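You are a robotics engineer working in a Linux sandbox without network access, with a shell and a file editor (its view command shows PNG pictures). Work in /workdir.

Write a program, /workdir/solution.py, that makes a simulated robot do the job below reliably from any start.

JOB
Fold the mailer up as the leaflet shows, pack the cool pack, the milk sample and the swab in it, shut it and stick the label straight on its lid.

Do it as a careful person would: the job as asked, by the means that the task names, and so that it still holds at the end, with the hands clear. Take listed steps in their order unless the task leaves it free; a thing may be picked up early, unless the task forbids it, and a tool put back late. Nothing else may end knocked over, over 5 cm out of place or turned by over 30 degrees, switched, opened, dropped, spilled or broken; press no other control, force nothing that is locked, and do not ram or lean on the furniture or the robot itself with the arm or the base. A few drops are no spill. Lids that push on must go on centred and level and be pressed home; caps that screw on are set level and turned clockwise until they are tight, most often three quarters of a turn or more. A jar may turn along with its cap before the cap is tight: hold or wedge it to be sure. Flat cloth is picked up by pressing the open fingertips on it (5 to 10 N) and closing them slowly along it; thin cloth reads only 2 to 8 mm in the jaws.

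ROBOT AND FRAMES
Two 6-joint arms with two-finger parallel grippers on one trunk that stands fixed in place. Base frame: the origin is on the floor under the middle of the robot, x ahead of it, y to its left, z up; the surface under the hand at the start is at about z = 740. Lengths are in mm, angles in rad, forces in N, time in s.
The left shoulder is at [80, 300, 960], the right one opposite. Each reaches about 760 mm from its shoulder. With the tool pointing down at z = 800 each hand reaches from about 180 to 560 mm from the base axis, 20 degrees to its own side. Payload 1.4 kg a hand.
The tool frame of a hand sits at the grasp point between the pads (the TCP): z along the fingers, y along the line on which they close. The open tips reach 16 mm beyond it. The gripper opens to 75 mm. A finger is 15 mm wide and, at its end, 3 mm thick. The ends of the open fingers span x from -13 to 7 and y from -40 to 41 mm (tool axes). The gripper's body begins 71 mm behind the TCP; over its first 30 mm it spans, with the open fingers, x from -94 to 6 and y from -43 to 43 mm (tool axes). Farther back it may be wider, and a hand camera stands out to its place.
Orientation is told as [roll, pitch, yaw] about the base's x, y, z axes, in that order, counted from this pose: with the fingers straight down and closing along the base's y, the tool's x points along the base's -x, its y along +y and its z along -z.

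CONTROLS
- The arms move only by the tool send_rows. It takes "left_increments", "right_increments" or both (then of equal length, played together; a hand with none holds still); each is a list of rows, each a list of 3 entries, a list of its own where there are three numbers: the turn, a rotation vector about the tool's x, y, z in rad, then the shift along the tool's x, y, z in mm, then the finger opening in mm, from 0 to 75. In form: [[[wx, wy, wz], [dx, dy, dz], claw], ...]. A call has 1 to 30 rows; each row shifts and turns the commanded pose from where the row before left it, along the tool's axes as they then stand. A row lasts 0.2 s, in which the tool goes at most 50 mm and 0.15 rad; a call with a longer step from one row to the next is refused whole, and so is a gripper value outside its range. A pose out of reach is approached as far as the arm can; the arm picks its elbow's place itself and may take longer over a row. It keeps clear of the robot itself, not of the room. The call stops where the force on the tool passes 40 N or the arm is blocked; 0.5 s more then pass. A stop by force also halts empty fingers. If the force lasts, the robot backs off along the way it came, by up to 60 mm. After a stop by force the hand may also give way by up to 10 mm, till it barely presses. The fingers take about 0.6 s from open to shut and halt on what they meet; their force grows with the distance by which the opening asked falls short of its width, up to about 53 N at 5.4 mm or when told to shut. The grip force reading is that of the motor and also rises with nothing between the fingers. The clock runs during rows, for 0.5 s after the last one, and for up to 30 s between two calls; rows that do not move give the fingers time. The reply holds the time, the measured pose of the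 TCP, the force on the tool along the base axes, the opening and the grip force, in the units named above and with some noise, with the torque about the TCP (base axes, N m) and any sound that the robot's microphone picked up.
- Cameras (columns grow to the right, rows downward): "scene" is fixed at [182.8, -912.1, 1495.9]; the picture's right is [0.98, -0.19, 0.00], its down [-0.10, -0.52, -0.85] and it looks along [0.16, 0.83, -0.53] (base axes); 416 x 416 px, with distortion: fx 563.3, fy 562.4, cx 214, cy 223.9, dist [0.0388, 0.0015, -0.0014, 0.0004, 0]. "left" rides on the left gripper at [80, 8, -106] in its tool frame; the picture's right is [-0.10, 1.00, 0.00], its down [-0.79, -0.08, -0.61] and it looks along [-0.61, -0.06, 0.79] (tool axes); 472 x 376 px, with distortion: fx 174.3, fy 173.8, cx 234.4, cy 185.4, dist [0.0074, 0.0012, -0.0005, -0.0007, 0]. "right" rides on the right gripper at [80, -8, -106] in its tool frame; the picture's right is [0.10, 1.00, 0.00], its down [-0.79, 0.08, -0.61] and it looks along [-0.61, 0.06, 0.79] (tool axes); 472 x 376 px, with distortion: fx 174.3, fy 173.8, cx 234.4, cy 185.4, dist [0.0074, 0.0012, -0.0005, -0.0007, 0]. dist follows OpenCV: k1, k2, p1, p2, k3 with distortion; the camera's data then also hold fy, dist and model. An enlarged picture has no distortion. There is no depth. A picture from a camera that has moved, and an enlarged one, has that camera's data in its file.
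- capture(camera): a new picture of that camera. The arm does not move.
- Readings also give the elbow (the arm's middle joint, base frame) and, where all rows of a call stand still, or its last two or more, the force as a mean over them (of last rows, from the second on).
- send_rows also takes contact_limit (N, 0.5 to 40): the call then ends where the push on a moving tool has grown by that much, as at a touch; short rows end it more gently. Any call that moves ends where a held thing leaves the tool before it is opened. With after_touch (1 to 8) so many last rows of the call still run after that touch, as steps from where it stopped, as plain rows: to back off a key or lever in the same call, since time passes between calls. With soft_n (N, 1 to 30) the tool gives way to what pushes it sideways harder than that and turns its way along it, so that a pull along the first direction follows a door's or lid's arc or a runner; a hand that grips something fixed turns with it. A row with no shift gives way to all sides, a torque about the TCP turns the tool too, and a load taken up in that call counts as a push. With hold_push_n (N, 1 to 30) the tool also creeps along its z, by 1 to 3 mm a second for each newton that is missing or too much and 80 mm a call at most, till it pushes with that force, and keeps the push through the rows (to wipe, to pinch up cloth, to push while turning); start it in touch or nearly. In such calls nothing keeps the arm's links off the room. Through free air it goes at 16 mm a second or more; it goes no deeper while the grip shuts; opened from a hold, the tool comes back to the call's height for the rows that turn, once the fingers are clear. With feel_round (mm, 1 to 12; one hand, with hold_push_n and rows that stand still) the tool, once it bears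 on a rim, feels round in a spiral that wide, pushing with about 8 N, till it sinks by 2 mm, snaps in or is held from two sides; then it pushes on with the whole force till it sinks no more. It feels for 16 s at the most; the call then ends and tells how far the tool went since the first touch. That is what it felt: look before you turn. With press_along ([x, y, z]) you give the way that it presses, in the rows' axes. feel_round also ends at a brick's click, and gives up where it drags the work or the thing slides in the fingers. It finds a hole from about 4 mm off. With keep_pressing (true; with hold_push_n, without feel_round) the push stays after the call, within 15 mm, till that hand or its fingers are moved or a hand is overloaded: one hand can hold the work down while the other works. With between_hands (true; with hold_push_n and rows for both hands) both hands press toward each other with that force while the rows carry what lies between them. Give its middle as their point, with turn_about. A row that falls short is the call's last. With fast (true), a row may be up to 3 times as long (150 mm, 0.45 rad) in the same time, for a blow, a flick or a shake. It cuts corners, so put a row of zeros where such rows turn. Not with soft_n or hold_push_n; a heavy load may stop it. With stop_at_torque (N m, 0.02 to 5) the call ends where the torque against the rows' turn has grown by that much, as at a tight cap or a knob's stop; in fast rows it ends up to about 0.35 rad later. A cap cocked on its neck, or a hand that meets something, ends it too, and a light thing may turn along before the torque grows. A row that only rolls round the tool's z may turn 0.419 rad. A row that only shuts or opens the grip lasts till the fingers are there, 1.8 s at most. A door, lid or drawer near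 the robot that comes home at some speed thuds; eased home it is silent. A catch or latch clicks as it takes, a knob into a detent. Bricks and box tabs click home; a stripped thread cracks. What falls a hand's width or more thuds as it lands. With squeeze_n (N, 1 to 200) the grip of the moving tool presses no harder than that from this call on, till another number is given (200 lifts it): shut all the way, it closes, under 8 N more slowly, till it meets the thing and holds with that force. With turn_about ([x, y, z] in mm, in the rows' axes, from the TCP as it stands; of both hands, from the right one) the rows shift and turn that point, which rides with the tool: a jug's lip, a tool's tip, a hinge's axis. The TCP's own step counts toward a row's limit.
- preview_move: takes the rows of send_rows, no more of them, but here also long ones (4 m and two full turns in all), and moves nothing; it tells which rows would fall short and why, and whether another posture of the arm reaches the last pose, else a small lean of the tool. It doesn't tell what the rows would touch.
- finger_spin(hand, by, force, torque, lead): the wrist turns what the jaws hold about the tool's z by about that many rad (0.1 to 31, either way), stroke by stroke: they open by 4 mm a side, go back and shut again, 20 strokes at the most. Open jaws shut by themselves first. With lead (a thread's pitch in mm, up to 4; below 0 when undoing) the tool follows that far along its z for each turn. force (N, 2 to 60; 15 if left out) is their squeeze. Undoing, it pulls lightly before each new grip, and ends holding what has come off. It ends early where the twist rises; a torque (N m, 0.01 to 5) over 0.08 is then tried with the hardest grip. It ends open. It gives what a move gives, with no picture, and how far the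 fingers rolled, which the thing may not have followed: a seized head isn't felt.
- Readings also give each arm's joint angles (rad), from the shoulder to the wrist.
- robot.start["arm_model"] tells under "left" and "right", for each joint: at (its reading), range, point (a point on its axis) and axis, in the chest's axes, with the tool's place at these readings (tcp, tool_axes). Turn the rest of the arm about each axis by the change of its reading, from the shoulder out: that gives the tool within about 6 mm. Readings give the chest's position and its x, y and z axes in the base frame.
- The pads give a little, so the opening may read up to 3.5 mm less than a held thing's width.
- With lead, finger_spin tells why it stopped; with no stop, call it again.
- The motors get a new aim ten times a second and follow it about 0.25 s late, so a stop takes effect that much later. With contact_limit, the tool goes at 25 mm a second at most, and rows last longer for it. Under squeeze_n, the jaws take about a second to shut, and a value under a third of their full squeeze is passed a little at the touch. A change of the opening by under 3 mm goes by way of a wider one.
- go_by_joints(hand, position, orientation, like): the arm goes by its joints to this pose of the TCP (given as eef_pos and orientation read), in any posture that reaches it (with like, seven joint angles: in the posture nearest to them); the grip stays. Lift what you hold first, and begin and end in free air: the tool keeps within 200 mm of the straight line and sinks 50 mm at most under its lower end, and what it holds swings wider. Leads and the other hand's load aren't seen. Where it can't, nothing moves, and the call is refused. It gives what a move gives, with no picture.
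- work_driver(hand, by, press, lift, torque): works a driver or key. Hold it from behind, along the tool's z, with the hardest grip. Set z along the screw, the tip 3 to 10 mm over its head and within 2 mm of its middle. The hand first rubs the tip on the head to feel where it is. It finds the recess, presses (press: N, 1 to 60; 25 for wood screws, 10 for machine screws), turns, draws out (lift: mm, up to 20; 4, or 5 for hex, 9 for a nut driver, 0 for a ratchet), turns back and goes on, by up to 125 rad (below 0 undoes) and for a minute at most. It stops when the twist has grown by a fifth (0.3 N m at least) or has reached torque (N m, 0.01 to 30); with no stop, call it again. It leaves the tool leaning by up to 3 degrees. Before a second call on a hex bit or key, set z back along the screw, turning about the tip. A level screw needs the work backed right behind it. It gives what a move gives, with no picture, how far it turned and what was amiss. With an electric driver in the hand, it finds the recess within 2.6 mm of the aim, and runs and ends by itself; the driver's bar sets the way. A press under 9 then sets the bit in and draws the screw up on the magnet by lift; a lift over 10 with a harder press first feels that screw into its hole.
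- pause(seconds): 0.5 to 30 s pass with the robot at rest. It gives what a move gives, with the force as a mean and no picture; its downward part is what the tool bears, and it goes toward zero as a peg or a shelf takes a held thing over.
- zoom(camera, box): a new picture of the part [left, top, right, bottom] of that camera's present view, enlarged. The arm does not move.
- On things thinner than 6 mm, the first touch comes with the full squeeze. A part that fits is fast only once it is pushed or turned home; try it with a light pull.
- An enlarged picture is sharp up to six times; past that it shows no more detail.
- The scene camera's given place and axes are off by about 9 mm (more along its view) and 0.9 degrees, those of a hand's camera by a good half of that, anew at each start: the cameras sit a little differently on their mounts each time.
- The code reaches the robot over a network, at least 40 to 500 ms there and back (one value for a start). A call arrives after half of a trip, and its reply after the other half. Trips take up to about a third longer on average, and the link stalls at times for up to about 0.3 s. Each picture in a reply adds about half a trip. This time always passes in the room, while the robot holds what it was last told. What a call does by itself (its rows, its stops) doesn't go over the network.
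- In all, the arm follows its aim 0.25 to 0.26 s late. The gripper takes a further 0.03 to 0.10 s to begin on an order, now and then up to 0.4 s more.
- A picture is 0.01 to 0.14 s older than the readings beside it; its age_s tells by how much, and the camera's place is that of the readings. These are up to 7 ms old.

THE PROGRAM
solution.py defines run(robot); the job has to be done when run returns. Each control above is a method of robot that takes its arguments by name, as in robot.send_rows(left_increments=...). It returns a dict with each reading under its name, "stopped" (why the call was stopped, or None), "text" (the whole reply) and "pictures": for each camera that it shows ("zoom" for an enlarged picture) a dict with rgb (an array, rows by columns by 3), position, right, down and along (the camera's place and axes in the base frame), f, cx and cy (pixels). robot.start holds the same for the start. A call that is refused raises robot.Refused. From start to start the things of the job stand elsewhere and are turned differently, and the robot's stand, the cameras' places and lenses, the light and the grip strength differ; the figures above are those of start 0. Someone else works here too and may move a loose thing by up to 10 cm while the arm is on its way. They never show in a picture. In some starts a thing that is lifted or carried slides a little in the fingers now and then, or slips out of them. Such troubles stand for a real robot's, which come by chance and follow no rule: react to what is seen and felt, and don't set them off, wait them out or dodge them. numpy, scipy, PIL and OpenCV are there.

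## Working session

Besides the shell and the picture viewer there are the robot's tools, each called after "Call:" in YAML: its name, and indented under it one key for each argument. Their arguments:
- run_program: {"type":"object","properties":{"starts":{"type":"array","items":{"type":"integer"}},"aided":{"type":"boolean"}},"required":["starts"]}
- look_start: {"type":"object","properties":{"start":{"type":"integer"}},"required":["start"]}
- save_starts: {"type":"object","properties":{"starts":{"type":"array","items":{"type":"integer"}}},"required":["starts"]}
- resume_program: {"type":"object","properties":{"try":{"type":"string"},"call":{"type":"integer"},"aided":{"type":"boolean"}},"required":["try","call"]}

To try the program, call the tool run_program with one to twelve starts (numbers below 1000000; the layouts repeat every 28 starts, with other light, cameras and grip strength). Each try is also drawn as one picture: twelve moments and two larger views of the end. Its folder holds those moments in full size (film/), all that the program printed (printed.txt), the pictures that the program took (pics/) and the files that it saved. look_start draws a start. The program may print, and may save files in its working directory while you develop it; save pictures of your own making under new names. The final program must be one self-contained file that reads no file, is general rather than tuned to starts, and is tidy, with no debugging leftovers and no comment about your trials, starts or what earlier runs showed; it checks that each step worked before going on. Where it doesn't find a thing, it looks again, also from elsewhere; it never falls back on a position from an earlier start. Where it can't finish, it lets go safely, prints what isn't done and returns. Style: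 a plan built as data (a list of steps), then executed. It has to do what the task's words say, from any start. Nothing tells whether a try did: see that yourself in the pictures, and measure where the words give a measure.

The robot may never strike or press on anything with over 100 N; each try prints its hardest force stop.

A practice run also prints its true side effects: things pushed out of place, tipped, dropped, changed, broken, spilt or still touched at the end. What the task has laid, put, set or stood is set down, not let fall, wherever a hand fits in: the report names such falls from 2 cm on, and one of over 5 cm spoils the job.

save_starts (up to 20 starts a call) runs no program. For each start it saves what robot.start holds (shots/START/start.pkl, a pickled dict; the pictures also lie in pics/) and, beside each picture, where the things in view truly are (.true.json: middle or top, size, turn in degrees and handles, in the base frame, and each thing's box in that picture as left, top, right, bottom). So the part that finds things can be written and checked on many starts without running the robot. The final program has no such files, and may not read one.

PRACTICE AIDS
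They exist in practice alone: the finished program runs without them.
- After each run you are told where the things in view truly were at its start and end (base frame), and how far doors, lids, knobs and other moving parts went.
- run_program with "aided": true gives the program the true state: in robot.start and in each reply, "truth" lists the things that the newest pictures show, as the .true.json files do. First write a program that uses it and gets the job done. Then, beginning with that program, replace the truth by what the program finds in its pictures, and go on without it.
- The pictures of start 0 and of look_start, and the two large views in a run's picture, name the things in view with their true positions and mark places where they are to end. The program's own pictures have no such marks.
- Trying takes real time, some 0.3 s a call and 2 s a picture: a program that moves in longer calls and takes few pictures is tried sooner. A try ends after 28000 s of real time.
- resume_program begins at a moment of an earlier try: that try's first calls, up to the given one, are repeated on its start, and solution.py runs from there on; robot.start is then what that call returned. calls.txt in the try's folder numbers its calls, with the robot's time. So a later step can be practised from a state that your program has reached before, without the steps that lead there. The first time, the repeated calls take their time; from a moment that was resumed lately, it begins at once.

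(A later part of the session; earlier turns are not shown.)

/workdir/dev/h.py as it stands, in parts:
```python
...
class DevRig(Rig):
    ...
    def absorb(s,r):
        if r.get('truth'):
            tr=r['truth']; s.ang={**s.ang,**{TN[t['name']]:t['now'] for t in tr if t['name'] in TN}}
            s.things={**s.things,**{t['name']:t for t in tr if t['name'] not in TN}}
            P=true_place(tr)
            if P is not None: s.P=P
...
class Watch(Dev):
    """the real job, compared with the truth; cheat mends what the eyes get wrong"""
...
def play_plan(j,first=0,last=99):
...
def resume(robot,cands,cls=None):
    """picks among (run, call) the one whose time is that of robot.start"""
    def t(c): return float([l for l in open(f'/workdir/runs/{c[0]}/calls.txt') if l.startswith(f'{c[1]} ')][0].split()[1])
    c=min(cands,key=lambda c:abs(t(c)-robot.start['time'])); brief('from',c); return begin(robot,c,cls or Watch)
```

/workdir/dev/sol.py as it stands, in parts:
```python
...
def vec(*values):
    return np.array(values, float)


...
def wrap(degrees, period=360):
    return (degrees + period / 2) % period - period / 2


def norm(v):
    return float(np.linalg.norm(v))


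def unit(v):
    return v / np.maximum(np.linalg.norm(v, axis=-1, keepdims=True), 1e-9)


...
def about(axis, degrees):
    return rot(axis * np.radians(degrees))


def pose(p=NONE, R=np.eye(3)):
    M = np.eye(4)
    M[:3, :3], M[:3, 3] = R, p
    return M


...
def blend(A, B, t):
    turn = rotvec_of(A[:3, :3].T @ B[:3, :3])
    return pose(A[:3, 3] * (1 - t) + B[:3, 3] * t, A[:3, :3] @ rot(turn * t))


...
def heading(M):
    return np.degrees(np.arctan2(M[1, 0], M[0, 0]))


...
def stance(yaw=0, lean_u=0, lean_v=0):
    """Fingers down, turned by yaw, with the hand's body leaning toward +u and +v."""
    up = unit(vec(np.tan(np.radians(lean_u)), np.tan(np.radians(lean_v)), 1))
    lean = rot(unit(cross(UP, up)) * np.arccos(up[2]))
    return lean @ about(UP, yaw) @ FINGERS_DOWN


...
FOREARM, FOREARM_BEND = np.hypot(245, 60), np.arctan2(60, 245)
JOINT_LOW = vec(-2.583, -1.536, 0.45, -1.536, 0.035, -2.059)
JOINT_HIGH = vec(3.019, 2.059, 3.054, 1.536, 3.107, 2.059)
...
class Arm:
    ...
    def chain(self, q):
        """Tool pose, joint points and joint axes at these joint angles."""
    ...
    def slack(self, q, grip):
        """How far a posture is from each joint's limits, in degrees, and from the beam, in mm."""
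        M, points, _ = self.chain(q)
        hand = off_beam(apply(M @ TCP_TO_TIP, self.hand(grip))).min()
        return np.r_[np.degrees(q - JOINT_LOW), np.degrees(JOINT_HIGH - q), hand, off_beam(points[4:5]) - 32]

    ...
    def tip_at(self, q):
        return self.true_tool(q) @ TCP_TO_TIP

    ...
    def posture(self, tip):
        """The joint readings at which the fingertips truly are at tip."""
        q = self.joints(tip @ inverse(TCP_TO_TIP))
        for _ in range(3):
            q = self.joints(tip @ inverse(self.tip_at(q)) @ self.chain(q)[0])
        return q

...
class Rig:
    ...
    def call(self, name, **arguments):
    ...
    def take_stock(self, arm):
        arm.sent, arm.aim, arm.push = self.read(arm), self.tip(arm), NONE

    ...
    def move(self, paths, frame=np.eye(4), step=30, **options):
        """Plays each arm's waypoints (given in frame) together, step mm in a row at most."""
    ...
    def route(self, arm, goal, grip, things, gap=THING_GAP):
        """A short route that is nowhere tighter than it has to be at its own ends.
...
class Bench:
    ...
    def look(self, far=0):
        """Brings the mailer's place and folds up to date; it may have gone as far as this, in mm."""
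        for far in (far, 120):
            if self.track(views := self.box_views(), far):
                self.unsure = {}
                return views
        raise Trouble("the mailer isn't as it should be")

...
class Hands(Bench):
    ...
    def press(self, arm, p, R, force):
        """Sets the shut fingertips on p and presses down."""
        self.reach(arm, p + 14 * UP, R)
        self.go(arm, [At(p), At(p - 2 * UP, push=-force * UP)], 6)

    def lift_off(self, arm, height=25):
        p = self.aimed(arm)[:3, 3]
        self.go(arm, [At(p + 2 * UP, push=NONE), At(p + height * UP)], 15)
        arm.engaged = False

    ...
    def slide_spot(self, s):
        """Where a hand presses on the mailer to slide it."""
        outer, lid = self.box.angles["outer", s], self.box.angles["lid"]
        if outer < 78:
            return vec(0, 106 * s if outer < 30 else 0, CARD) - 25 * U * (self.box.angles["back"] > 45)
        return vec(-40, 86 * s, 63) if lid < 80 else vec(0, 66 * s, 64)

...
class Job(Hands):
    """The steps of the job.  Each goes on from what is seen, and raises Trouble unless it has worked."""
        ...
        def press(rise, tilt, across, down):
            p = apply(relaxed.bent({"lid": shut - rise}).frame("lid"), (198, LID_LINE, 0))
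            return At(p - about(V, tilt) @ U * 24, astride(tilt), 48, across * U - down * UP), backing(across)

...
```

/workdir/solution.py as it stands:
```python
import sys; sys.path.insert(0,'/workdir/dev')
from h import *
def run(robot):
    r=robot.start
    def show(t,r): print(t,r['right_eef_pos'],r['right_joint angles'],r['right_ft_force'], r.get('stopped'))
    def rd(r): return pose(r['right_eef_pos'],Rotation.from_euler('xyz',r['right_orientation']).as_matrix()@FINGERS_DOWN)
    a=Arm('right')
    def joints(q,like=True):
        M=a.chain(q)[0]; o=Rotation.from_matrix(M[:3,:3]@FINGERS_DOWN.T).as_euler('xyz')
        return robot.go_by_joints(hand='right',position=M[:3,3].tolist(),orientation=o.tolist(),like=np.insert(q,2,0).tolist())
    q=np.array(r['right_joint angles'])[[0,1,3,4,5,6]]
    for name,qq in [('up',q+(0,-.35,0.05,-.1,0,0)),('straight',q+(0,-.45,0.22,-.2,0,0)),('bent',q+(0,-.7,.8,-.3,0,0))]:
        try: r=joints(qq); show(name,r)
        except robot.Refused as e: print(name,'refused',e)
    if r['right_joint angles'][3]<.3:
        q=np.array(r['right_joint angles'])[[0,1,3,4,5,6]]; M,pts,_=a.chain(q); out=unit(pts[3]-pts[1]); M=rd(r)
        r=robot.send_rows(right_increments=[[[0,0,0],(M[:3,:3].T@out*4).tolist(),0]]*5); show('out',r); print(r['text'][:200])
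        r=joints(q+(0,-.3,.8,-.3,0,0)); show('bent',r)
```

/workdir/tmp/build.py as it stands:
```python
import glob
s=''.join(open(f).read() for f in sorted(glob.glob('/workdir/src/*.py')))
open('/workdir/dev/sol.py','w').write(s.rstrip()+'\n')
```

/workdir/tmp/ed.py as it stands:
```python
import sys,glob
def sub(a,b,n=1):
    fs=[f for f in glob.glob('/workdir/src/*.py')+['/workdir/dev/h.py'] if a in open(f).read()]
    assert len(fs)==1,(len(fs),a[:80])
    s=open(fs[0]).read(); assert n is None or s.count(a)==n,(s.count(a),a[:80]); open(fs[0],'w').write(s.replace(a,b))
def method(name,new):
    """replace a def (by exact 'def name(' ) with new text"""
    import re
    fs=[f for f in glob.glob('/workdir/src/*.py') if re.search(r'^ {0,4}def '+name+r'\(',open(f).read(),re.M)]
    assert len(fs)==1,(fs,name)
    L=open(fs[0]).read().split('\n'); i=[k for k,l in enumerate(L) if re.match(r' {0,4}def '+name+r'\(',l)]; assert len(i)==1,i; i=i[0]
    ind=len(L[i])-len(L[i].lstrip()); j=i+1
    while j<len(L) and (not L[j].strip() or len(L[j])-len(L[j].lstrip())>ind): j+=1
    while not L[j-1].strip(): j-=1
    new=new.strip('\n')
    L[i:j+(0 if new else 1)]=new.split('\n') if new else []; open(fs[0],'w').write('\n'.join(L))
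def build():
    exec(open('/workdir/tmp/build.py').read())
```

```bash
cd /workdir; cat > tmp/e.py <<'E'
from ed import *
sub('JOINT_LOW = vec(-2.583, -1.536, 0.45,','JOINT_LOW = vec(-2.583, -1.536, 0.58,')
method('rein_in','''
    def joint_angles(self, arm):
        return np.delete(self.reading[arm.name + "_joint angles"], 2)

    def rein_in(self, arm):
        """After a stop it isn't known exactly what an arm was last told; this tells it anew.

        An elbow that has snapped through is stretched and bent the right way again.
        """
        self.take_stock(arm)
        with suppress(Trouble):
            if (q := self.joint_angles(arm))[2] < FOREARM_BEND + 0.1:
                points = arm.chain(q)[1]
                out = unit(points[3] - points[1]) @ arm.sent[:3, :3]
                self.call("send_rows", **{arm.name + "_increments": [[[0, 0, 0], list(4 * out), arm.grip]] * 6})
                q = self.joint_angles(arm) + (0, -0.35, 0.6, -0.25, 0, 0)
                arm.sent, arm.aim = arm.chain(q)[0], arm.tip_at(q)
            turn = Rotation.from_matrix(arm.sent[:3, :3] @ FINGERS_DOWN.T)
            self.call("go_by_joints", hand=arm.name, position=list(arm.sent[:3, 3]),
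                      orientation=list(turn.as_euler("xyz")), like=list(np.insert(q, 2, 0)))
            arm.astray = False
''')
method('slide','''
    def slide_grip(self, arm, places):
        """A hand's pose on the mailer that it can keep through these places."""
        angles, yaw = self.box.angles, wrap(heading(blend(places[0], places[-1], 0.5)))
        turn, outward = about(UP, -yaw * (abs(yaw) > 35)), 14
        leans = np.interp(places[0][0, 3], [240, 320, 400, 540], [20, 0, 0, -20]) + vec(0, -6, 6, -12, 12, -18, -24)
        if angles["back"] > 45 and angles["lid"] < 80:
            leans, outward = np.minimum(leans, 0) - 8, 36 if angles["wing", 1] > 20 else 14
        spot = turn @ self.slide_spot(arm.side)
        return max((pose(spot, turn @ stance(0, lean, outward * arm.side)) for lean in leans),
                   key=lambda grip: min(8, *(arm.slack(arm.posture(place @ grip), 0).min() for place in places)))

    def slide(self, route):
        """Slides the mailer through these places under two fingertips."""
        places = [self.box.place] + route
        grips = {arm: self.slide_grip(arm, places) for arm in self.arm.values()}
        for arm, grip in grips.items():
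            self.press(arm, grip[:3, 3] + UP, grip[:3, :3], 5)
        paths = {arm: [] for arm in grips}
        way = max(norm((places[-1] - places[-2]) @ grip[:, 3]) for grip in grips.values())
        places[-1] = blend(places[-2], places[-1], 1 + SLIDE_LOSS + SLIDE_PLAY / way)
        for here, there in zip(places, places[1:]):
            for arm, grip in grips.items():
                A, B = (here @ grip)[:3], (there @ grip)[:3]
                paths[arm] += [At(A[:, 3] - UP, push=3 * unit(B[:, 3] - A[:, 3]) - 5 * UP), At(B[:, 3] - UP, B[:, :3])]
        self.rig.move({arm: path + [At(push=-4 * UP)] for arm, path in paths.items()}, step=8)
        self.box.place = route[-1]
        for arm in grips:
            self.lift_off(arm)
        self.look(far=32)
''')
build()
E
cd tmp && python e.py; cd ..; cat tmp/ready.py | head -40; awk '/## 18 /{f=1} f' runs/094_start162/log.txt | grep -v " pv \|travel" | cut -c1-210 | head -60
```

```text
import sys; sys.path.insert(0,'/workdir/dev')
from dry import *
L=pickle.load(open('/workdir/tmp/layouts.pkl','rb'))
EDGE={k:e for e,ks in {100:[2],150:[1,4,5,13,24,26,27],200:[0,7,10,11,12,17,18,19,20,21],250:[3,6,8,14,15,22,23,25],300:[9,16]}.items() for k in ks}
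LY={18:15,2:-164,20:-171,22:-50,25:-9,9:-65}
def layout(s):
    j=make('055_start22'); r=j.rig; r.gauge=np.eye(4); r.things={}; r.absorb({'truth':list(L[s].values())}); j.box=Mailer(r.P)
    for a in j.arm.values(): a.faults=FAULTS_USUAL.copy(); a.aim=pose((330,300*a.side,950),stance())
    r.reading=r.robot.rd()
    for a in j.arm.values(): r.take_stock(a)
    j.items={n:r.true_thing(n) for n in ITEMS}; j.label=r.true_thing('label'); j.edge=EDGE[s]; j.leaflet=on_table(j.edge+485,LY.get(s,-80),0); return j
if __name__=='__main__':
  for s in map(int,sys.argv[1:]):
    try: j=layout(s)
    except KeyError as e: print('==',s,'missing',e); continue
    s0=Job.slide; c0=Job.carry; cur=[0]
    def slide(j,route): s0(j,route); print(f' #{cur[0]}S'+re.sub(r'\.\d','',xyy(route[-1])),end='')
    def carry(j,n,g):
        c0(j,n,g)
        if j.items[n][2,3]<741: print(f' #{cur[0]}C',n[:4],end='')
    g0=Job.grasp_for
    def gf(j,n,G):
        f=g0(j,n,G)
        if not f: print(' DRAW',end=''); return f
        g,p=f; th=j.obstacles(n); print(' g%.0f'%j.left.gap(p@g,ITEMS[n].width+8,cKDTree(th[th[:,2]>p[2,3]+1])),end=''); return g,p
    Dry.grasp_for=gf; Dry.slide=slide; Dry.carry=carry; t=time.process_time(); print('==',s,'e',j.edge,re.sub(r'\.\d','',xyy(j.box.place)),end='')
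    for cur[0],st in list(enumerate(PLAN))[2:int(os.environ.get('N',99))]:
        try:
            if st.needs: j.make_ready(st.needs)
            P=j.box.place; st.action(j,*st.arguments)
            if P is not j.box.place: print(f' #{cur[0]}M'+re.sub(r'\.\d','',xyy(j.box.place)),end='')
        except Trouble: print(f'\n    FAIL #{cur[0]}',re.sub(r':\d+','',blame())[4:150],end=''); break
    print(' cpu',round(time.process_time()-t),flush=True)
## 18 fold the lid's left wing @ 713
## 713 slide to (370.0,15.0,0.0)
716 press l[-40 85 65]e[0 -1 3] | M(2,2,-1) 
719 press r[-45 -89 62]e[-5 -3 -0] | M(2,2,-1) 
720 slide l[-55 81 61]e[-3 2 -1] r[-8 -85 63]e[-6 1 1] | M(11,16,15) 
## 728 look (-0.7,-0.9,0.5) drift10 | err tuck+11 lfe-9 lbe+7 lo-4 
731 pinch r[73 -48 160]e[-4 -1 0]g1.9 | M(-3,-2,2) 
734 crease l[55 44 143]e[8 -6 8] | M(-3,-4,2) lw=162
736 crease l[39 101 137]e[-1 -1 2] | M(-3,-4,2) lw=96
737 release l[40 136 181]e[-0 -1 0] | M(-3,-4,2) 
738 release r[82 -105 224]e[-4 -2 -1]g40.1 | M(-3,-4,2) 
## 744 look (-0.8,-0.8,0.6) drift5 lid=-1 lw=96 | err tuck+9 lfe-8 lbe+7 ro-5 rt+8 
===== 744 before 19 t=1185 cpu=102
## 19 fold the lid's right wing @ 744
747 pinch l[77 46 160]e[-1 -1 1]g2.0 | M(-0,3,-2) 
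750 crease r[50 -46 139]e[3 3 5]d12 | M(-1,5,-3) rw=153
752 crease r[35 -103 134]e[-5 -2 -1] | M(-0,5,-4) rw=90
753 release r[35 -139 177]e[-6 -2 -3] | M(-0,6,-3) 
754 release l[86 101 225]e[-0 -2 -0]g40.3 | M(-0,5,-4) 
## 760 look (-0.3,1.0,0.3) drift6 lid=-0 rw=90 | err tuck+8 lfe-7 lbe+7 ro-5 rt+9 
===== 760 before 20 t=1226 cpu=104
## 20 fold the tuck flap @ 760
763 back_up r[68 -11 42]e[-4 -3 -2] | M(-3,-1,-1) 
766 pinch l[74 18 203]e[-2 -2 1]g2.3 | M(-3,1,-2) tuck=9
768 fold_tuck l[59 17 195]e[-0 -3 2]g2.3 r[67 -10 44]e[-4 -2 -1] | M(-3,-3,-1) lid=-2 tuck=55
769 release l[27 65 238]e[1 -1 1]g24.2 | M(-3,-3,-1) tuck=51
770 back_off r[86 -10 44]e[-5 -2 0] | M(-3,-3,-1) 
## 776 look (-0.4,0.7,0.6) drift4 tuck=51 lid=-1 | err lfe-8 lbe+7 rt+9 
===== 776 before 21 t=1266 cpu=107
## 21 shut the lid @ 776
779 back_up r[67 -10 43]e[-4 -2 -2] | M(-5,-1,1) 
783 tuck_in l[6 -15 74]e[42 -7 11]d48g50.4 r[79 -13 35]e[9 -5 -10]d13 | t30 M(-10,-4,-0) lid=90 tuck=136
785 back_off r[86 -11 42]e[-5 -3 -2] | t32 M(-12,-5,-0) lid=92
 !! ['stopped in row 8 (left hand): the held thing left the tool; the commanded pose is now the measured one']
787 lift_off l[-34 -10 171]e[2 -2 -2]g47.5 | M(-38,0,-2) lid=45 tuck=81
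## 795 look UNSURE (37.6,1.1,1.9) drift38 lid=45 tuck=81 | err lid+10 tuck-31 lfe-8 lbe+7 rt+9 BAD
## 801 look (0.3,-1.0,0.1) drift38 lid=45 tuck=81 | err lfe-8 lbe+7 rt+9 
## TROUBLE 801 sol.Trouble: the lid stands at only 49 degrees @ check:1748 < shut_lid:2083 < perform:2141
## 807 look (-1.7,-1.5,0.2) drift1 | err lfe-8 lbe+7 rt+9 
810 back_up r[73 -8 42]e[0 -0 -1] | M(2,1,-0) 
814 raise_lid l[4 -7 173]e[-1 1 -1] r[73 -9 42]e[-0 -1 -2] | M(-12,19,-12) lid=-2 tuck=76
815 lift_off l[5 -9 212]e[-0 -1 -1] | M(-12,19,-12) lid=3 tuck=74
816 back_off r[93 -8 43]e[0 -0 -0] | M(-12,19,-12) 
## 822 look (-1.0,-0.3,0.7) drift22 lid=3 tuck=74 | err lfe-8 lbe+7 rt+9 
825 back_up r[71 -8 43]e[-0 0 -1] | 
829 tuck_in l[-29 -7 64]e[5 1 1]g47.9 r[72 -8 43]e[1 -0 -2] | M(-2,1,-1) lid=98 tuck=85
831 back_off r[91 -7 45]e[0 1 0] | M(-2,1,-1) 
832 lift_off l[-34 -7 172]e[1 1 -1]g48.3 | M(-2,1,-1) lid=76 tuck=91
## 838 look (0.3,-0.5,0.4) drift2 lid=76 tuck=91 | err lfe-9 lbe+7 rt+9 
## TROUBLE 838 sol.Trouble: the lid stands at only 78 degrees @ check:1748 < shut_lid:2083 < perform:2141
## 844 look (-0.9,-0.4,0.3) drift1 | err lfe-9 lbe+6 rt+9 
## 844 slide to (370.0,15.0,0.0)
847 press l[-40 86 65]e[-0 -0 3] | lfe=91 lbe=91
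850 press r[-41 -88 61]e[-1 -2 -1]d12 | 
851 slide l[18 61 62]e[5 0 -0] r[57 -103 63]e[3 3 1] | M(70,-6,16) lw=98
852 lift_off l[-34 80 86]e[0 -1 -1] | M(8,4,4) lw=96
## 859 look (-0.6,-1.8,0.1) drift8 | err back-4 lid+23 tuck+7 lfe-8 lbe+6 rfe-5 
862 press l[-20 -7 93]e[-1 1 -1] | lid=78 tuck=74
864 shut_lid l[-25 -7 60]e[5 1 -0]d15 | lid=99 tuck=-37
865 lift_off l[-28 -8 169]e[2 -0 -1] | lid=63 tuck=-7
```

```bash
cd /workdir; for s in 143 146 149 154 158 159 163 162; do echo "== $s"; awk '/## 20 /{f=1} /## 22 /{f=0} f' runs/094_start$s/log.txt | grep "look\|back_up\|tuck_in\|lift_off" | cut -c1-150 | sed -n 2,6p; grep -h "lw=\|rw=" runs/094_start$s/brief.txt | grep look | head -2 | cut -c1-70; done; cat dev/lid.py; cp dev/lid.py solution.py
```

```text
== 143
## 597 look (-0.4,0.2,0.5) drift3 tuck=48 lid=0 | err lfe-8 lbe+7 rfe-8 
600 back_up r[71 -8 43]e[0 -0 -1] | 
604 tuck_in l[-33 -6 63]e[2 2 0]g47.2 r[72 -8 44]e[1 0 -1] | lid=98 tuck=80
## 613 look (-0.4,-0.7,0.1) drift1 lid=98 tuck=80 | err lfe-8 lbe+7 rfe-8 
  565 look  (0.1,-1.7,0.2) drift5 lid=-1 lw=93 | err tuck+8 lfe-8 lbe+
  581 look  (-0.2,-0.3,0.3) drift6 lid=-1 rw=94 | err tuck+8 lfe-8 lbe
== 146
## 631 look (-0.2,0.6,0.3) drift3 tuck=49 lid=-2 | err lfe-6 lbe+8 lo-6 ro-5 
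634 back_up r[71 -9 44]e[1 -1 0] | 
638 tuck_in l[-34 -7 64]e[2 1 0]g47.7 r[71 -9 43]e[0 -1 -1] | lid=98 tuck=80
## 647 look (-0.2,-0.0,0.3) drift2 lid=98 tuck=80 | err lfe-7 lbe+8 lo-5 
  584 look  (-1.0,-0.7,0.1) drift4 lid=-2 lw=93 | err lfe-7 lbe+8 lo-5
  615 look  (0.8,1.7,0.5) drift5 lid=-2 rw=95 | err lfe-6 lbe+8 lo-7 r
== 149
## 654 look (0.1,1.3,0.6) drift2 tuck=48 lid=-0 | err lfe-8 lbe+10 lo-6 
657 back_up r[70 -9 43]e[-0 -1 -2] | 
661 tuck_in l[-31 -7 63]e[4 1 -1]g48.0 r[70 -9 43]e[-1 -1 -1] | lid=98 tuck=81
## 670 look (-1.0,-0.0,0.2) drift2 lid=98 tuck=81 | err lfe-8 lbe+10 
  622 look  (-0.3,0.8,-0.6) drift8 lid=-0 lw=90 | err lfe-8 lbe+10 lw-
  638 look  (0.5,2.4,0.2) drift5 lid=-0 rw=94 | err lfe-8 lbe+10 lw-6 
== 154
## 774 look (0.2,2.0,-0.0) drift3 tuck=48 lid=0 | err lfe-9 lbe+10 lo-6 lt+9 rfe-8 rbe-9 
777 back_up r[71 -9 44]e[0 -1 -0] | M(-0,-2,-0) 
781 tuck_in l[-35 -6 63]e[0 2 -1]g47.9 r[71 -10 44]e[0 -2 -0] | M(-1,-2,-0) lid=98 tuck=80
## 790 look (0.1,1.7,-0.3) drift2 lid=98 tuck=80 | err lfe-9 lbe+9 lo-6 lt+9 rfe-8 rbe-10 
  742 look  (0.2,2.0,-0.1) drift6 lid=-0 lw=93 | err tuck+9 lfe-8 lbe+
  758 look  (-0.1,2.6,-0.1) drift4 lid=-0 rw=94 | err tuck+9 lfe-8 lbe
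== 158
## 872 look (-1.3,1.1,0.2) drift5 tuck=48 lid=1 | err lfe-8 lbe+10 
875 back_up r[74 -7 43]e[3 1 -1] | M(2,-1,-1) 
879 tuck_in l[-30 -9 63]e[4 -1 0]d15g47.6 r[74 -6 44]e[3 2 0] | lid=98 tuck=81
## 888 look (-1.7,0.2,0.3) drift2 lid=98 tuck=81 | err tuck-5 lfe-9 lbe+10 
  840 look  (-1.4,1.8,-0.1) drift7 lid=0 lw=93 | err lfe-9 lbe+10 lw-4
  856 look  (-0.9,2.4,0.1) drift3 lid=1 rw=97 | err lfe-8 lbe+10 lw-5 
== 159
## 747 look (-0.6,0.8,0.3) drift5 tuck=50 lid=-1 | err lfe-8 lbe+15 rbe-9 
750 back_up r[71 -8 44]e[1 -0 -0] | 
754 tuck_in l[-32 -6 63]e[4 2 -0]g48.0 r[70 -9 44]e[-0 -1 -0] | M(-2,-2,-1) lid=97 tuck=81
## 763 look (-0.0,-0.4,0.3) drift3 lid=97 tuck=81 | err lfe-8 lbe+15 rbe-10 
  715 look  (0.3,-0.5,0.2) drift5 lid=-0 lw=94 | err lfe-8 lbe+14 lw-5
  731 look  (0.4,0.8,0.0) drift4 lid=-0 rw=94 | err lfe-8 lbe+14 lw-5 
== 163
## 677 look (-1.1,1.0,0.4) drift2 tuck=48 lid=-0 | err lfe-7 lbe+11 lt+10 ro-4 rt+8 
680 back_up r[72 -9 44]e[0 -1 -1] | 
684 tuck_in l[-32 -6 63]e[3 2 0]g47.6 r[72 -10 44]e[0 -2 -1] | lid=98 tuck=80
## 693 look (-0.9,0.8,0.4) drift1 lid=98 tuck=80 | err lfe-8 lbe+11 lt+12 rt+8 
  645 look  (-0.3,-0.7,0.4) drift7 lid=-1 lw=92 | err tuck+9 lfe-7 lbe
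  661 look  (-0.5,1.4,0.4) drift5 lid=-2 rw=93 | err tuck+9 lfe-6 lbe+
== 162
## 776 look (-0.4,0.7,0.6) drift4 tuck=51 lid=-1 | err lfe-8 lbe+7 rt+9 
779 back_up r[67 -10 43]e[-4 -2 -2] | M(-5,-1,1) 
783 tuck_in l[6 -15 74]e[42 -7 11]d48g50.4 r[79 -13 35]e[9 -5 -10]d13 | t30 M(-10,-4,-0) lid=90 tuck=136
787 lift_off l[-34 -10 171]e[2 -2 -2]g47.5 | M(-38,0,-2) lid=45 tuck=81
## 795 look UNSURE (37.6,1.1,1.9) drift38 lid=45 tuck=81 | err lid+10 tuck-31 lfe-8 lbe+7 rt+9 BAD
  744 look  (-0.8,-0.8,0.6) drift5 lid=-1 lw=96 | err tuck+9 lfe-8 lbe
  760 look  (-0.3,1.0,0.3) drift6 lid=-0 rw=90 | err tuck+8 lfe-7 lbe+
import sys; sys.path.insert(0,'/workdir/dev')
from h import *
@guarded
def run(robot):
    j=resume(robot,[('087_start25',584),('087_start16',593),('087_start7',545),('087_start20',573),('087_start11',592)]); j.rig.absorb(robot.start); j.rig.chop=2; j.rig.only=('shut_lid',)
    sol.TRIES=1
    play_plan(j,21,22)
```

```bash
cd /workdir; cat > dev/lid.py <<'E'
import sys; sys.path.insert(0,'/workdir/dev')
from h import *
class Off(Watch):
    def both(s,a,b,pairs,step):
        Watch.both(s,a,b,[(p._replace(p=p.p+OFF) if p.p is not None else p,q) for p,q in pairs],step)
OFF=vec(6,0,0)
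@guarded
def run(robot):
    j=resume(robot,[('087_start25',584),('094_start162',776)],Off); j.rig.absorb(robot.start); j.rig.chop=2; j.rig.only=('shut_lid',)
    sol.TRIES=1
    play_plan(j,21,22)
E
cp dev/lid.py solution.py
```

```text
(no output)
```

Call:
resume_program:
  try: "087_start25"
  call: 584
  aided: true

```text
start 25: the program ran to its end; ended at 1132 s after 0 calls; force stops 0; side effects: none; picture: runs/097_start25/film.png
truly, at the start (base frame, mm): mailer middle [430.0, 83.0, 741.0], turned -113.0 degrees; cool pack middle [614.0, 325.0, 750.0], turned 0.0 degrees; mailer inside top [434.0, 81.0, 743.0], turned -113.0 degrees; milk sample middle [425.0, 420.0, 757.0], turned -167.0 degrees; swab middle [504.0, 513.0, 748.0], turned 65.0 degrees; label middle [509.0, -223.0, 815.0], turned -116.0 degrees; black lead middle [388.0, -430.0, 743.0]; mailer left front ear middle [393.0, 222.0, 741.0], turned to -0.0 degrees (shut 90.0, open 0.0); red lead middle [388.0, -540.0, 743.0]; black plug middle [507.0, -396.0, 746.0], turned -90.0 degrees; mailer left inner wall middle [503.0, 257.0, 741.0], turned to 0.0 degrees (shut 90.0, open 0.0); mailer left wall top middle [490.0, 226.0, 741.0], turned to 0.0 degrees (shut 90.0, open 0.0); mailer left outer wall middle [477.0, 195.0, 741.0], turned to -0.0 degrees (shut 90.0, open 0.0); black plug middle [507.0, -464.0, 746.0], turned -90.0 degrees; mailer front wall middle [348.0, 117.0, 741.0], turned to 0.0 degrees (shut 90.0, open 0.0); red plug middle [507.0, -506.0, 746.0], turned -90.0 degrees
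truly, at the end (base frame, mm): mailer middle [335.0, 21.0, 741.0], turned -97.0 degrees; cool pack middle [332.0, -4.0, 753.0], turned -6.0 degrees; mailer inside top [339.0, 21.0, 743.0], turned -97.0 degrees; milk sample middle [338.0, 57.0, 760.0], turned 3.0 degrees; swab middle [330.0, 9.0, 771.0], turned -47.0 degrees; label middle [509.0, -223.0, 815.0], turned -116.0 degrees; mailer right lid wing middle [373.0, -63.0, 863.0], turned to 92.5 degrees (shut 90.0, open 0.0); mailer left lid wing middle [393.0, 93.0, 863.0], turned to 92.4 degrees (shut 90.0, open 0.0); mailer right wall top middle [324.0, -66.0, 802.0], turned to 92.5 degrees (shut 90.0, open 0.0); mailer left wall top middle [347.0, 109.0, 802.0], turned to 91.7 degrees (shut 90.0, open 0.0); mailer right outer wall middle [324.0, -69.0, 772.0], turned to 89.5 degrees (shut 90.0, open 0.0); mailer left outer wall middle [347.0, 112.0, 772.0], turned to 89.5 degrees (shut 90.0, open 0.0); mailer right back ear middle [360.0, -70.0, 773.0], turned to 89.5 degrees (shut 90.0, open 0.0); mailer right inner wall middle [325.0, -62.0, 772.0], turned to 86.8 degrees (shut 90.0, open 0.0); mailer right front ear middle [289.0, -61.0, 773.0], turned to 89.5 degrees (shut 90.0, open 0.0); mailer left front ear middle [311.0, 113.0, 773.0], turned to 89.5 degrees (shut 90.0, open 0.0)
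truly, parts that move: mailer left front ear turns from 90 (shut) to 0 (open) degrees: -0 at the start, -0 to 89.5 on the way, 89.5 at the end; mailer left inner wall turns from 90 (shut) to 0 (open) degrees: 0 at the start, 0 to 0 on the way, 0 at the end; mailer left wall top turns from 90 (shut) to 0 (open) degrees: 0 at the start, 0 to 91.7 on the way, 91.7 at the end; mailer left outer wall turns from 90 (shut) to 0 (open) degrees: -0 at the start, -0 to 89.5 on the way, 89.5 at the end; mailer front wall turns from 90 (shut) to 0 (open) degrees: 0 at the start, 0 to 0 on the way, 0 at the end; mailer right lid wing turns from 90 (shut) to 0 (open) degrees: 92.5 at the start, 92.5 to 92.5 on the way, 92.5 at the end; mailer left lid wing turns from 90 (shut) to 0 (open) degrees: 92.4 at the start, 92.4 to 92.4 on the way, 92.4 at the end; mailer right wall top turns from 90 (shut) to 0 (open) degrees: 92.5 at the start, 92.5 to 92.5 on the way, 92.5 at the end
```

```bash
cd /workdir; cut -c1-170 $(ls -d runs/* | tail -1)/log.txt | grep -v " pv \|travel"
```

```text
## from ('087_start25', 584)
## CRASH _pickle.PicklingError: Can't pickle <class '<run_path>.Off'>: import of module '<run_path>' failed @ save:82 < play_plan:121 < run:11 < run:138
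```

```bash
cd /workdir; cat > dev/lid.py <<'E'
import sys; sys.path.insert(0,'/workdir/dev')
from h import *
OFF=vec(6,0,0)
def both(s,a,b,pairs,step):
    Job.both(s,a,b,[(p._replace(p=p.p+OFF) if p.p is not None else p,q) for p,q in pairs],step)
Watch.both=both
@guarded
def run(robot):
    j=resume(robot,[('087_start25',584),('094_start162',776)]); j.rig.absorb(robot.start); j.rig.chop=2; j.rig.only=('shut_lid',)
    sol.TRIES=1
    play_plan(j,21,22)
E
cp dev/lid.py solution.py
```

```text
(no output)
```

Call:
resume_program:
  try: "087_start25"
  call: 584
  aided: true

```text
start 25: the program ran to its end; ended at 1193 s after 35 calls; force stops 0; side effects: none; picture: runs/098_start25/film.png
truly, at the start (base frame, mm): mailer middle [430.0, 83.0, 741.0], turned -113.0 degrees; cool pack middle [614.0, 325.0, 750.0], turned 0.0 degrees; mailer inside top [434.0, 81.0, 743.0], turned -113.0 degrees; milk sample middle [425.0, 420.0, 757.0], turned -167.0 degrees; swab middle [504.0, 513.0, 748.0], turned 65.0 degrees; label middle [509.0, -223.0, 815.0], turned -116.0 degrees; black lead middle [388.0, -430.0, 743.0]; mailer left front ear middle [393.0, 222.0, 741.0], turned to -0.0 degrees (shut 90.0, open 0.0); red lead middle [388.0, -540.0, 743.0]; black plug middle [507.0, -396.0, 746.0], turned -90.0 degrees; mailer left inner wall middle [503.0, 257.0, 741.0], turned to 0.0 degrees (shut 90.0, open 0.0); mailer left wall top middle [490.0, 226.0, 741.0], turned to 0.0 degrees (shut 90.0, open 0.0); mailer left outer wall middle [477.0, 195.0, 741.0], turned to -0.0 degrees (shut 90.0, open 0.0); black plug middle [507.0, -464.0, 746.0], turned -90.0 degrees; mailer front wall middle [348.0, 117.0, 741.0], turned to 0.0 degrees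 (shut 90.0, open 0.0); red plug middle [507.0, -506.0, 746.0], turned -90.0 degrees
truly, at the end (base frame, mm): mailer middle [326.0, 24.0, 741.0], turned -98.0 degrees; cool pack middle [323.0, -2.0, 753.0], turned -7.0 degrees; mailer inside top [329.0, 24.0, 743.0], turned -98.0 degrees; milk sample middle [368.0, 64.0, 760.0], turned 1.0 degrees; swab middle [345.0, 41.0, 765.0], turned -58.0 degrees; label middle [509.0, -223.0, 815.0], turned -116.0 degrees; mailer left lid wing middle [342.0, 101.0, 822.0], turned to 92.3 degrees (shut 90.0, open 0.0); mailer left wall top middle [338.0, 111.0, 802.0], turned to 91.6 degrees (shut 90.0, open 0.0); black lead middle [388.0, -430.0, 743.0]; mailer left front ear middle [302.0, 116.0, 773.0], turned to 89.5 degrees (shut 90.0, open 0.0); mailer left outer wall middle [338.0, 114.0, 772.0], turned to 89.5 degrees (shut 90.0, open 0.0); mailer left inner wall middle [337.0, 107.0, 772.0], turned to 87.7 degrees (shut 90.0, open 0.0); mailer right lid wing middle [320.0, -54.0, 822.0], turned to 92.4 degrees (shut 90.0, open 0.0); mailer right wall top middle [313.0, -63.0, 802.0], turned to 92.4 degrees (shut 90.0, open 0.0); label feeder middle [543.0, -239.0, 777.0], turned -116.0 degrees; mailer tuck flap middle [280.0, 31.0, 861.0], turned to 72.5 degrees (shut 90.0, open 0.0)
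truly, parts that move: mailer left front ear turns from 90 (shut) to 0 (open) degrees: -0 at the start, -0 to 89.5 on the way, 89.5 at the end; mailer left inner wall turns from 90 (shut) to 0 (open) degrees: 0 at the start, 0 to 87.7 on the way, 87.7 at the end; mailer left wall top turns from 90 (shut) to 0 (open) degrees: 0 at the start, 0 to 91.7 on the way, 91.6 at the end; mailer left outer wall turns from 90 (shut) to 0 (open) degrees: -0 at the start, -0 to 89.5 on the way, 89.5 at the end; mailer front wall turns from 90 (shut) to 0 (open) degrees: 0 at the start, 0 to 84.8 on the way, 84.8 at the end; mailer right lid wing turns from 90 (shut) to 0 (open) degrees: 92.5 at the start, 92.4 to 92.5 on the way, 92.4 at the end; mailer left lid wing turns from 90 (shut) to 0 (open) degrees: 92.4 at the start, 92.3 to 92.4 on the way, 92.3 at the end; mailer right wall top turns from 90 (shut) to 0 (open) degrees: 92.5 at the start, 92.4 to 92.5 on the way, 92.4 at the end
```

```bash
cd /workdir; cut -c1-170 $(ls -d runs/* | tail -1)/log.txt | grep -v " pv \|travel"
```

```text
## from ('087_start25', 584)
===== 584 before 21 t=1132 cpu=1
## 21 shut the lid @ 584
587 back_up r[72 -8 44]e[1 -0 0] | 
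590 tuck_in l[64 -9 205]e[2 -1 2]g48.0 r[71 -8 44]e[1 -0 0] | lid=5 tuck=50
591 tuck_in l[49 -10 199]e[5 -2 2]g48.0 r[71 -8 44]e[1 -0 0] | lid=10 tuck=57
592 tuck_in l[30 -9 187]e[3 -1 1]g48.0 r[71 -8 44]e[1 -0 0] | lid=18 tuck=66
593 tuck_in l[16 -9 176]e[5 -1 3]g48.0 r[71 -8 44]e[0 -0 -0] | lid=25 tuck=70
594 tuck_in l[4 -9 163]e[2 -1 3]g48.3 r[71 -8 44]e[0 -0 0] | lid=32 tuck=75
595 tuck_in l[-5 -8 148]e[1 -0 1]g48.2 r[70 -8 44]e[0 0 -0] | lid=40 tuck=82
596 tuck_in l[-8 -8 137]e[-0 -0 1]g48.3 r[70 -8 44]e[0 -0 -1] | lid=44 tuck=88
597 tuck_in l[-6 -8 129]e[2 -0 3]g48.3 r[70 -8 44]e[1 -0 -0] | lid=45 tuck=99
598 tuck_in l[-4 -8 122]e[3 -0 3]g48.3 r[70 -8 44]e[0 -0 -0] | lid=48 tuck=109
599 tuck_in l[-3 -8 116]e[3 -0 3]g48.3 r[70 -8 43]e[0 -0 -1] | lid=51 tuck=117
600 tuck_in l[-8 -9 107]e[3 -1 3]g48.3 r[70 -9 43]e[0 -1 -1] | lid=58 tuck=118
601 tuck_in l[-8 -10 99]e[7 -2 5]g48.2 r[69 -9 43]e[-1 -1 -1] | lid=55 tuck=123
602 tuck_in l[-9 -10 94]e[10 -2 8]g48.2 r[68 -9 43]e[-1 -1 -1] | lid=57 tuck=125
603 tuck_in l[-12 -10 89]e[10 -2 10]g48.2 r[67 -10 42]e[-2 -2 -2] | M(-2,-1,-1) lid=60
604 tuck_in l[-17 -11 82]e[10 -3 6]d13g48.3 r[69 -10 44]e[-1 -2 -1] | M(-2,-1,-1) lid=72 tuck=123
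605 tuck_in l[-3 -11 79]e[26 -3 10]d29g50.6 r[83 -9 40]e[12 -1 -4] | t17 lid=89 tuck=118
606 tuck_in l[-3 -8 74]e[26 -0 11]d31g50.4 r[84 -9 39]e[13 -1 -5]d13 | t19 
608 back_off r[92 -10 44]e[1 -2 -1] | t19 M(1,-2,-1) 
609 lift_off l[-28 -8 172]e[1 0 -1]g47.8 | M(-9,0,-1) lid=56 tuck=72
## 615 look (0.4,0.8,0.4) drift9 lid=56 tuck=72 | err lfe-9 lbe+12 
## TROUBLE 615 sol.Trouble: the lid stands at only 56 degrees @ check:1771 < shut_lid:2113 < perform:2171
## GAVE UP
===== 615 end t=1187 cpu=4
## END cpu4 floor=0 front=85 back=84 lid=56 tuck=72 lfe=90 lbe=90 lw=92 lo=90 lt=92 li=88 rfe=90 rbe=90 rw=92 ro=90 rt=92 ri=87 cool(0.6,-26.2,1.0) milk(36.0,45.5,9.0) sw
```

```bash
cd /workdir; sed -i 's/^OFF=.*/OFF=vec(-6,0,0)/' dev/lid.py; cp dev/lid.py solution.py; grep -h "tuck_in" runs/093*/log.txt | cut -c1-120
```

```text
(no output)
```

Call:
resume_program:
  try: "087_start25"
  call: 584
  aided: true

```text
start 25: the program ran to its end; ended at 1193 s after 35 calls; force stops 0; side effects: none; picture: runs/099_start25/film.png
truly, at the start (base frame, mm): mailer middle [430.0, 83.0, 741.0], turned -113.0 degrees; cool pack middle [614.0, 325.0, 750.0], turned 0.0 degrees; mailer inside top [434.0, 81.0, 743.0], turned -113.0 degrees; milk sample middle [425.0, 420.0, 757.0], turned -167.0 degrees; swab middle [504.0, 513.0, 748.0], turned 65.0 degrees; label middle [509.0, -223.0, 815.0], turned -116.0 degrees; black lead middle [388.0, -430.0, 743.0]; mailer left front ear middle [393.0, 222.0, 741.0], turned to -0.0 degrees (shut 90.0, open 0.0); red lead middle [388.0, -540.0, 743.0]; black plug middle [507.0, -396.0, 746.0], turned -90.0 degrees; mailer left inner wall middle [503.0, 257.0, 741.0], turned to 0.0 degrees (shut 90.0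, open 0.0); mailer left wall top middle [490.0, 226.0, 741.0], turned to 0.0 degrees (shut 90.0, open 0.0); mailer left outer wall middle [477.0, 195.0, 741.0], turned to -0.0 degrees (shut 90.0, open 0.0); black plug middle [507.0, -464.0, 746.0], turned -90.0 degrees; mailer front wall middle [348.0, 117.0, 741.0], turned to 0.0 degrees (shut 90.0, open 0.0); red plug middle [507.0, -506.0, 746.0], turned -90.0 degrees
truly, at the end (base frame, mm): mailer middle [332.0, 21.0, 741.0], turned -98.0 degrees; cool pack middle [329.0, -5.0, 753.0], turned -6.0 degrees; mailer inside top [336.0, 21.0, 743.0], turned -98.0 degrees; milk sample middle [336.0, 58.0, 760.0], turned 2.0 degrees; swab middle [328.0, 9.0, 771.0], turned -48.0 degrees; label middle [509.0, -223.0, 815.0], turned -116.0 degrees; mailer left wall top middle [344.0, 108.0, 802.0], turned to 91.6 degrees (shut 90.0, open 0.0); black lead middle [388.0, -430.0, 743.0]; mailer left front ear middle [309.0, 113.0, 773.0], turned to 89.5 degrees (shut 90.0, open 0.0); mailer left outer wall middle [344.0, 111.0, 772.0], turned to 89.5 degrees (shut 90.0, open 0.0); mailer left inner wall middle [343.0, 104.0, 772.0], turned to 87.7 degrees (shut 90.0, open 0.0); mailer right wall top middle [321.0, -66.0, 802.0], turned to 92.5 degrees (shut 90.0, open 0.0); mailer left lid wing middle [349.0, 98.0, 777.0], turned to 92.3 degrees (shut 90.0, open 0.0); mailer left back ear middle [379.0, 103.0, 773.0], turned to 89.5 degrees (shut 90.0, open 0.0); label feeder middle [543.0, -239.0, 777.0], turned -116.0 degrees; mailer right back ear middle [356.0, -70.0, 773.0], turned to 89.5 degrees (shut 90.0, open 0.0)
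truly, parts that move: mailer left front ear turns from 90 (shut) to 0 (open) degrees: -0 at the start, -0 to 89.5 on the way, 89.5 at the end; mailer left inner wall turns from 90 (shut) to 0 (open) degrees: 0 at the start, 0 to 87.7 on the way, 87.7 at the end; mailer left wall top turns from 90 (shut) to 0 (open) degrees: 0 at the start, 0 to 91.7 on the way, 91.6 at the end; mailer left outer wall turns from 90 (shut) to 0 (open) degrees: -0 at the start, -0 to 89.5 on the way, 89.5 at the end; mailer front wall turns from 90 (shut) to 0 (open) degrees: 0 at the start, 0 to 84.8 on the way, 84.8 at the end; mailer right lid wing turns from 90 (shut) to 0 (open) degrees: 92.5 at the start, 92.4 to 92.5 on the way, 92.4 at the end; mailer left lid wing turns from 90 (shut) to 0 (open) degrees: 92.4 at the start, 92.3 to 92.4 on the way, 92.3 at the end; mailer right wall top turns from 90 (shut) to 0 (open) degrees: 92.5 at the start, 92.5 to 92.5 on the way, 92.5 at the end
```

```bash
cd /workdir; cut -c1-170 $(ls -d runs/* | tail -1)/log.txt | grep -v " pv \|travel"
```

```text
## from ('087_start25', 584)
===== 584 before 21 t=1132 cpu=1
## 21 shut the lid @ 584
587 back_up r[72 -8 45]e[1 0 1] | 
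590 tuck_in l[53 -8 206]e[3 -0 3]g48.0 r[72 -8 45]e[1 -0 1] | lid=8 tuck=52
591 tuck_in l[37 -9 198]e[5 -1 1]g48.0 r[72 -8 45]e[1 -0 1] | lid=13 tuck=59
592 tuck_in l[19 -9 187]e[4 -1 1]g48.0 r[71 -8 45]e[0 -0 1] | lid=21 tuck=63
593 tuck_in l[5 -9 176]e[5 -1 3]g48.0 r[71 -9 44]e[-0 -1 0] | lid=27 tuck=66
594 tuck_in l[-7 -9 162]e[3 -1 2]g48.4 r[71 -9 45]e[-0 -1 1] | lid=34 tuck=70
595 tuck_in l[-14 -8 149]e[4 -0 2]g48.4 r[70 -8 44]e[-1 -0 -0] | lid=39 tuck=76
596 tuck_in l[-17 -8 138]e[3 0 2]g48.4 r[69 -8 44]e[-1 -0 -0] | lid=43 tuck=82
597 tuck_in l[-16 -8 130]e[3 0 4]g48.5 r[69 -8 45]e[-1 -0 0] | lid=46 tuck=88
598 tuck_in l[-15 -8 122]e[5 0 3]g48.4 r[69 -8 45]e[-1 -0 1] | lid=49 tuck=96
599 tuck_in l[-13 -8 116]e[5 0 3]g48.4 r[69 -8 44]e[-1 -0 0] | lid=51 tuck=104
600 tuck_in l[-18 -8 107]e[6 -0 4]g48.4 r[68 -9 44]e[-1 -1 -0] | lid=57 tuck=106
601 tuck_in l[-22 -8 98]e[6 -0 4]g48.4 r[68 -9 44]e[-2 -1 -1] | lid=64
602 tuck_in l[-25 -8 92]e[6 -0 6]g48.3 r[68 -9 44]e[-1 -1 -1] | lid=67
603 tuck_in l[-28 -9 86]e[5 -1 6]g48.3 r[67 -10 43]e[-3 -2 -1] | M(-3,-2,-1) lid=71
604 tuck_in l[-34 -9 79]e[5 -1 3]g47.4 r[70 -9 44]e[-1 -1 -0] | M(-2,-2,-1) lid=80 tuck=91
605 tuck_in l[-36 -9 70]e[4 -1 1]g47.5 r[71 -10 44]e[0 -2 -0] | M(-2,-2,-1) lid=92 tuck=86
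606 tuck_in l[-36 -8 63]e[5 0 -0]g47.5 r[71 -10 44]e[0 -2 -0] | M(-2,-2,-1) lid=97 tuck=81
608 back_off r[92 -10 45]e[1 -2 1] | M(-2,-2,-1) 
## 615 look (-1.2,0.2,0.4) drift3 lid=97 tuck=81 | err tuck-4 lfe-9 lbe+13 
===== 615 end t=1187 cpu=5
## END cpu5 floor=0 front=85 back=85 lid=97 tuck=81 lfe=90 lbe=90 lw=92 lo=90 lt=92 li=88 rfe=90 rbe=90 rw=92 ro=90 rt=92 ri=87 cool(0.6,-26.2,2.0) milk(-1.2,37.2,10.0) s
```

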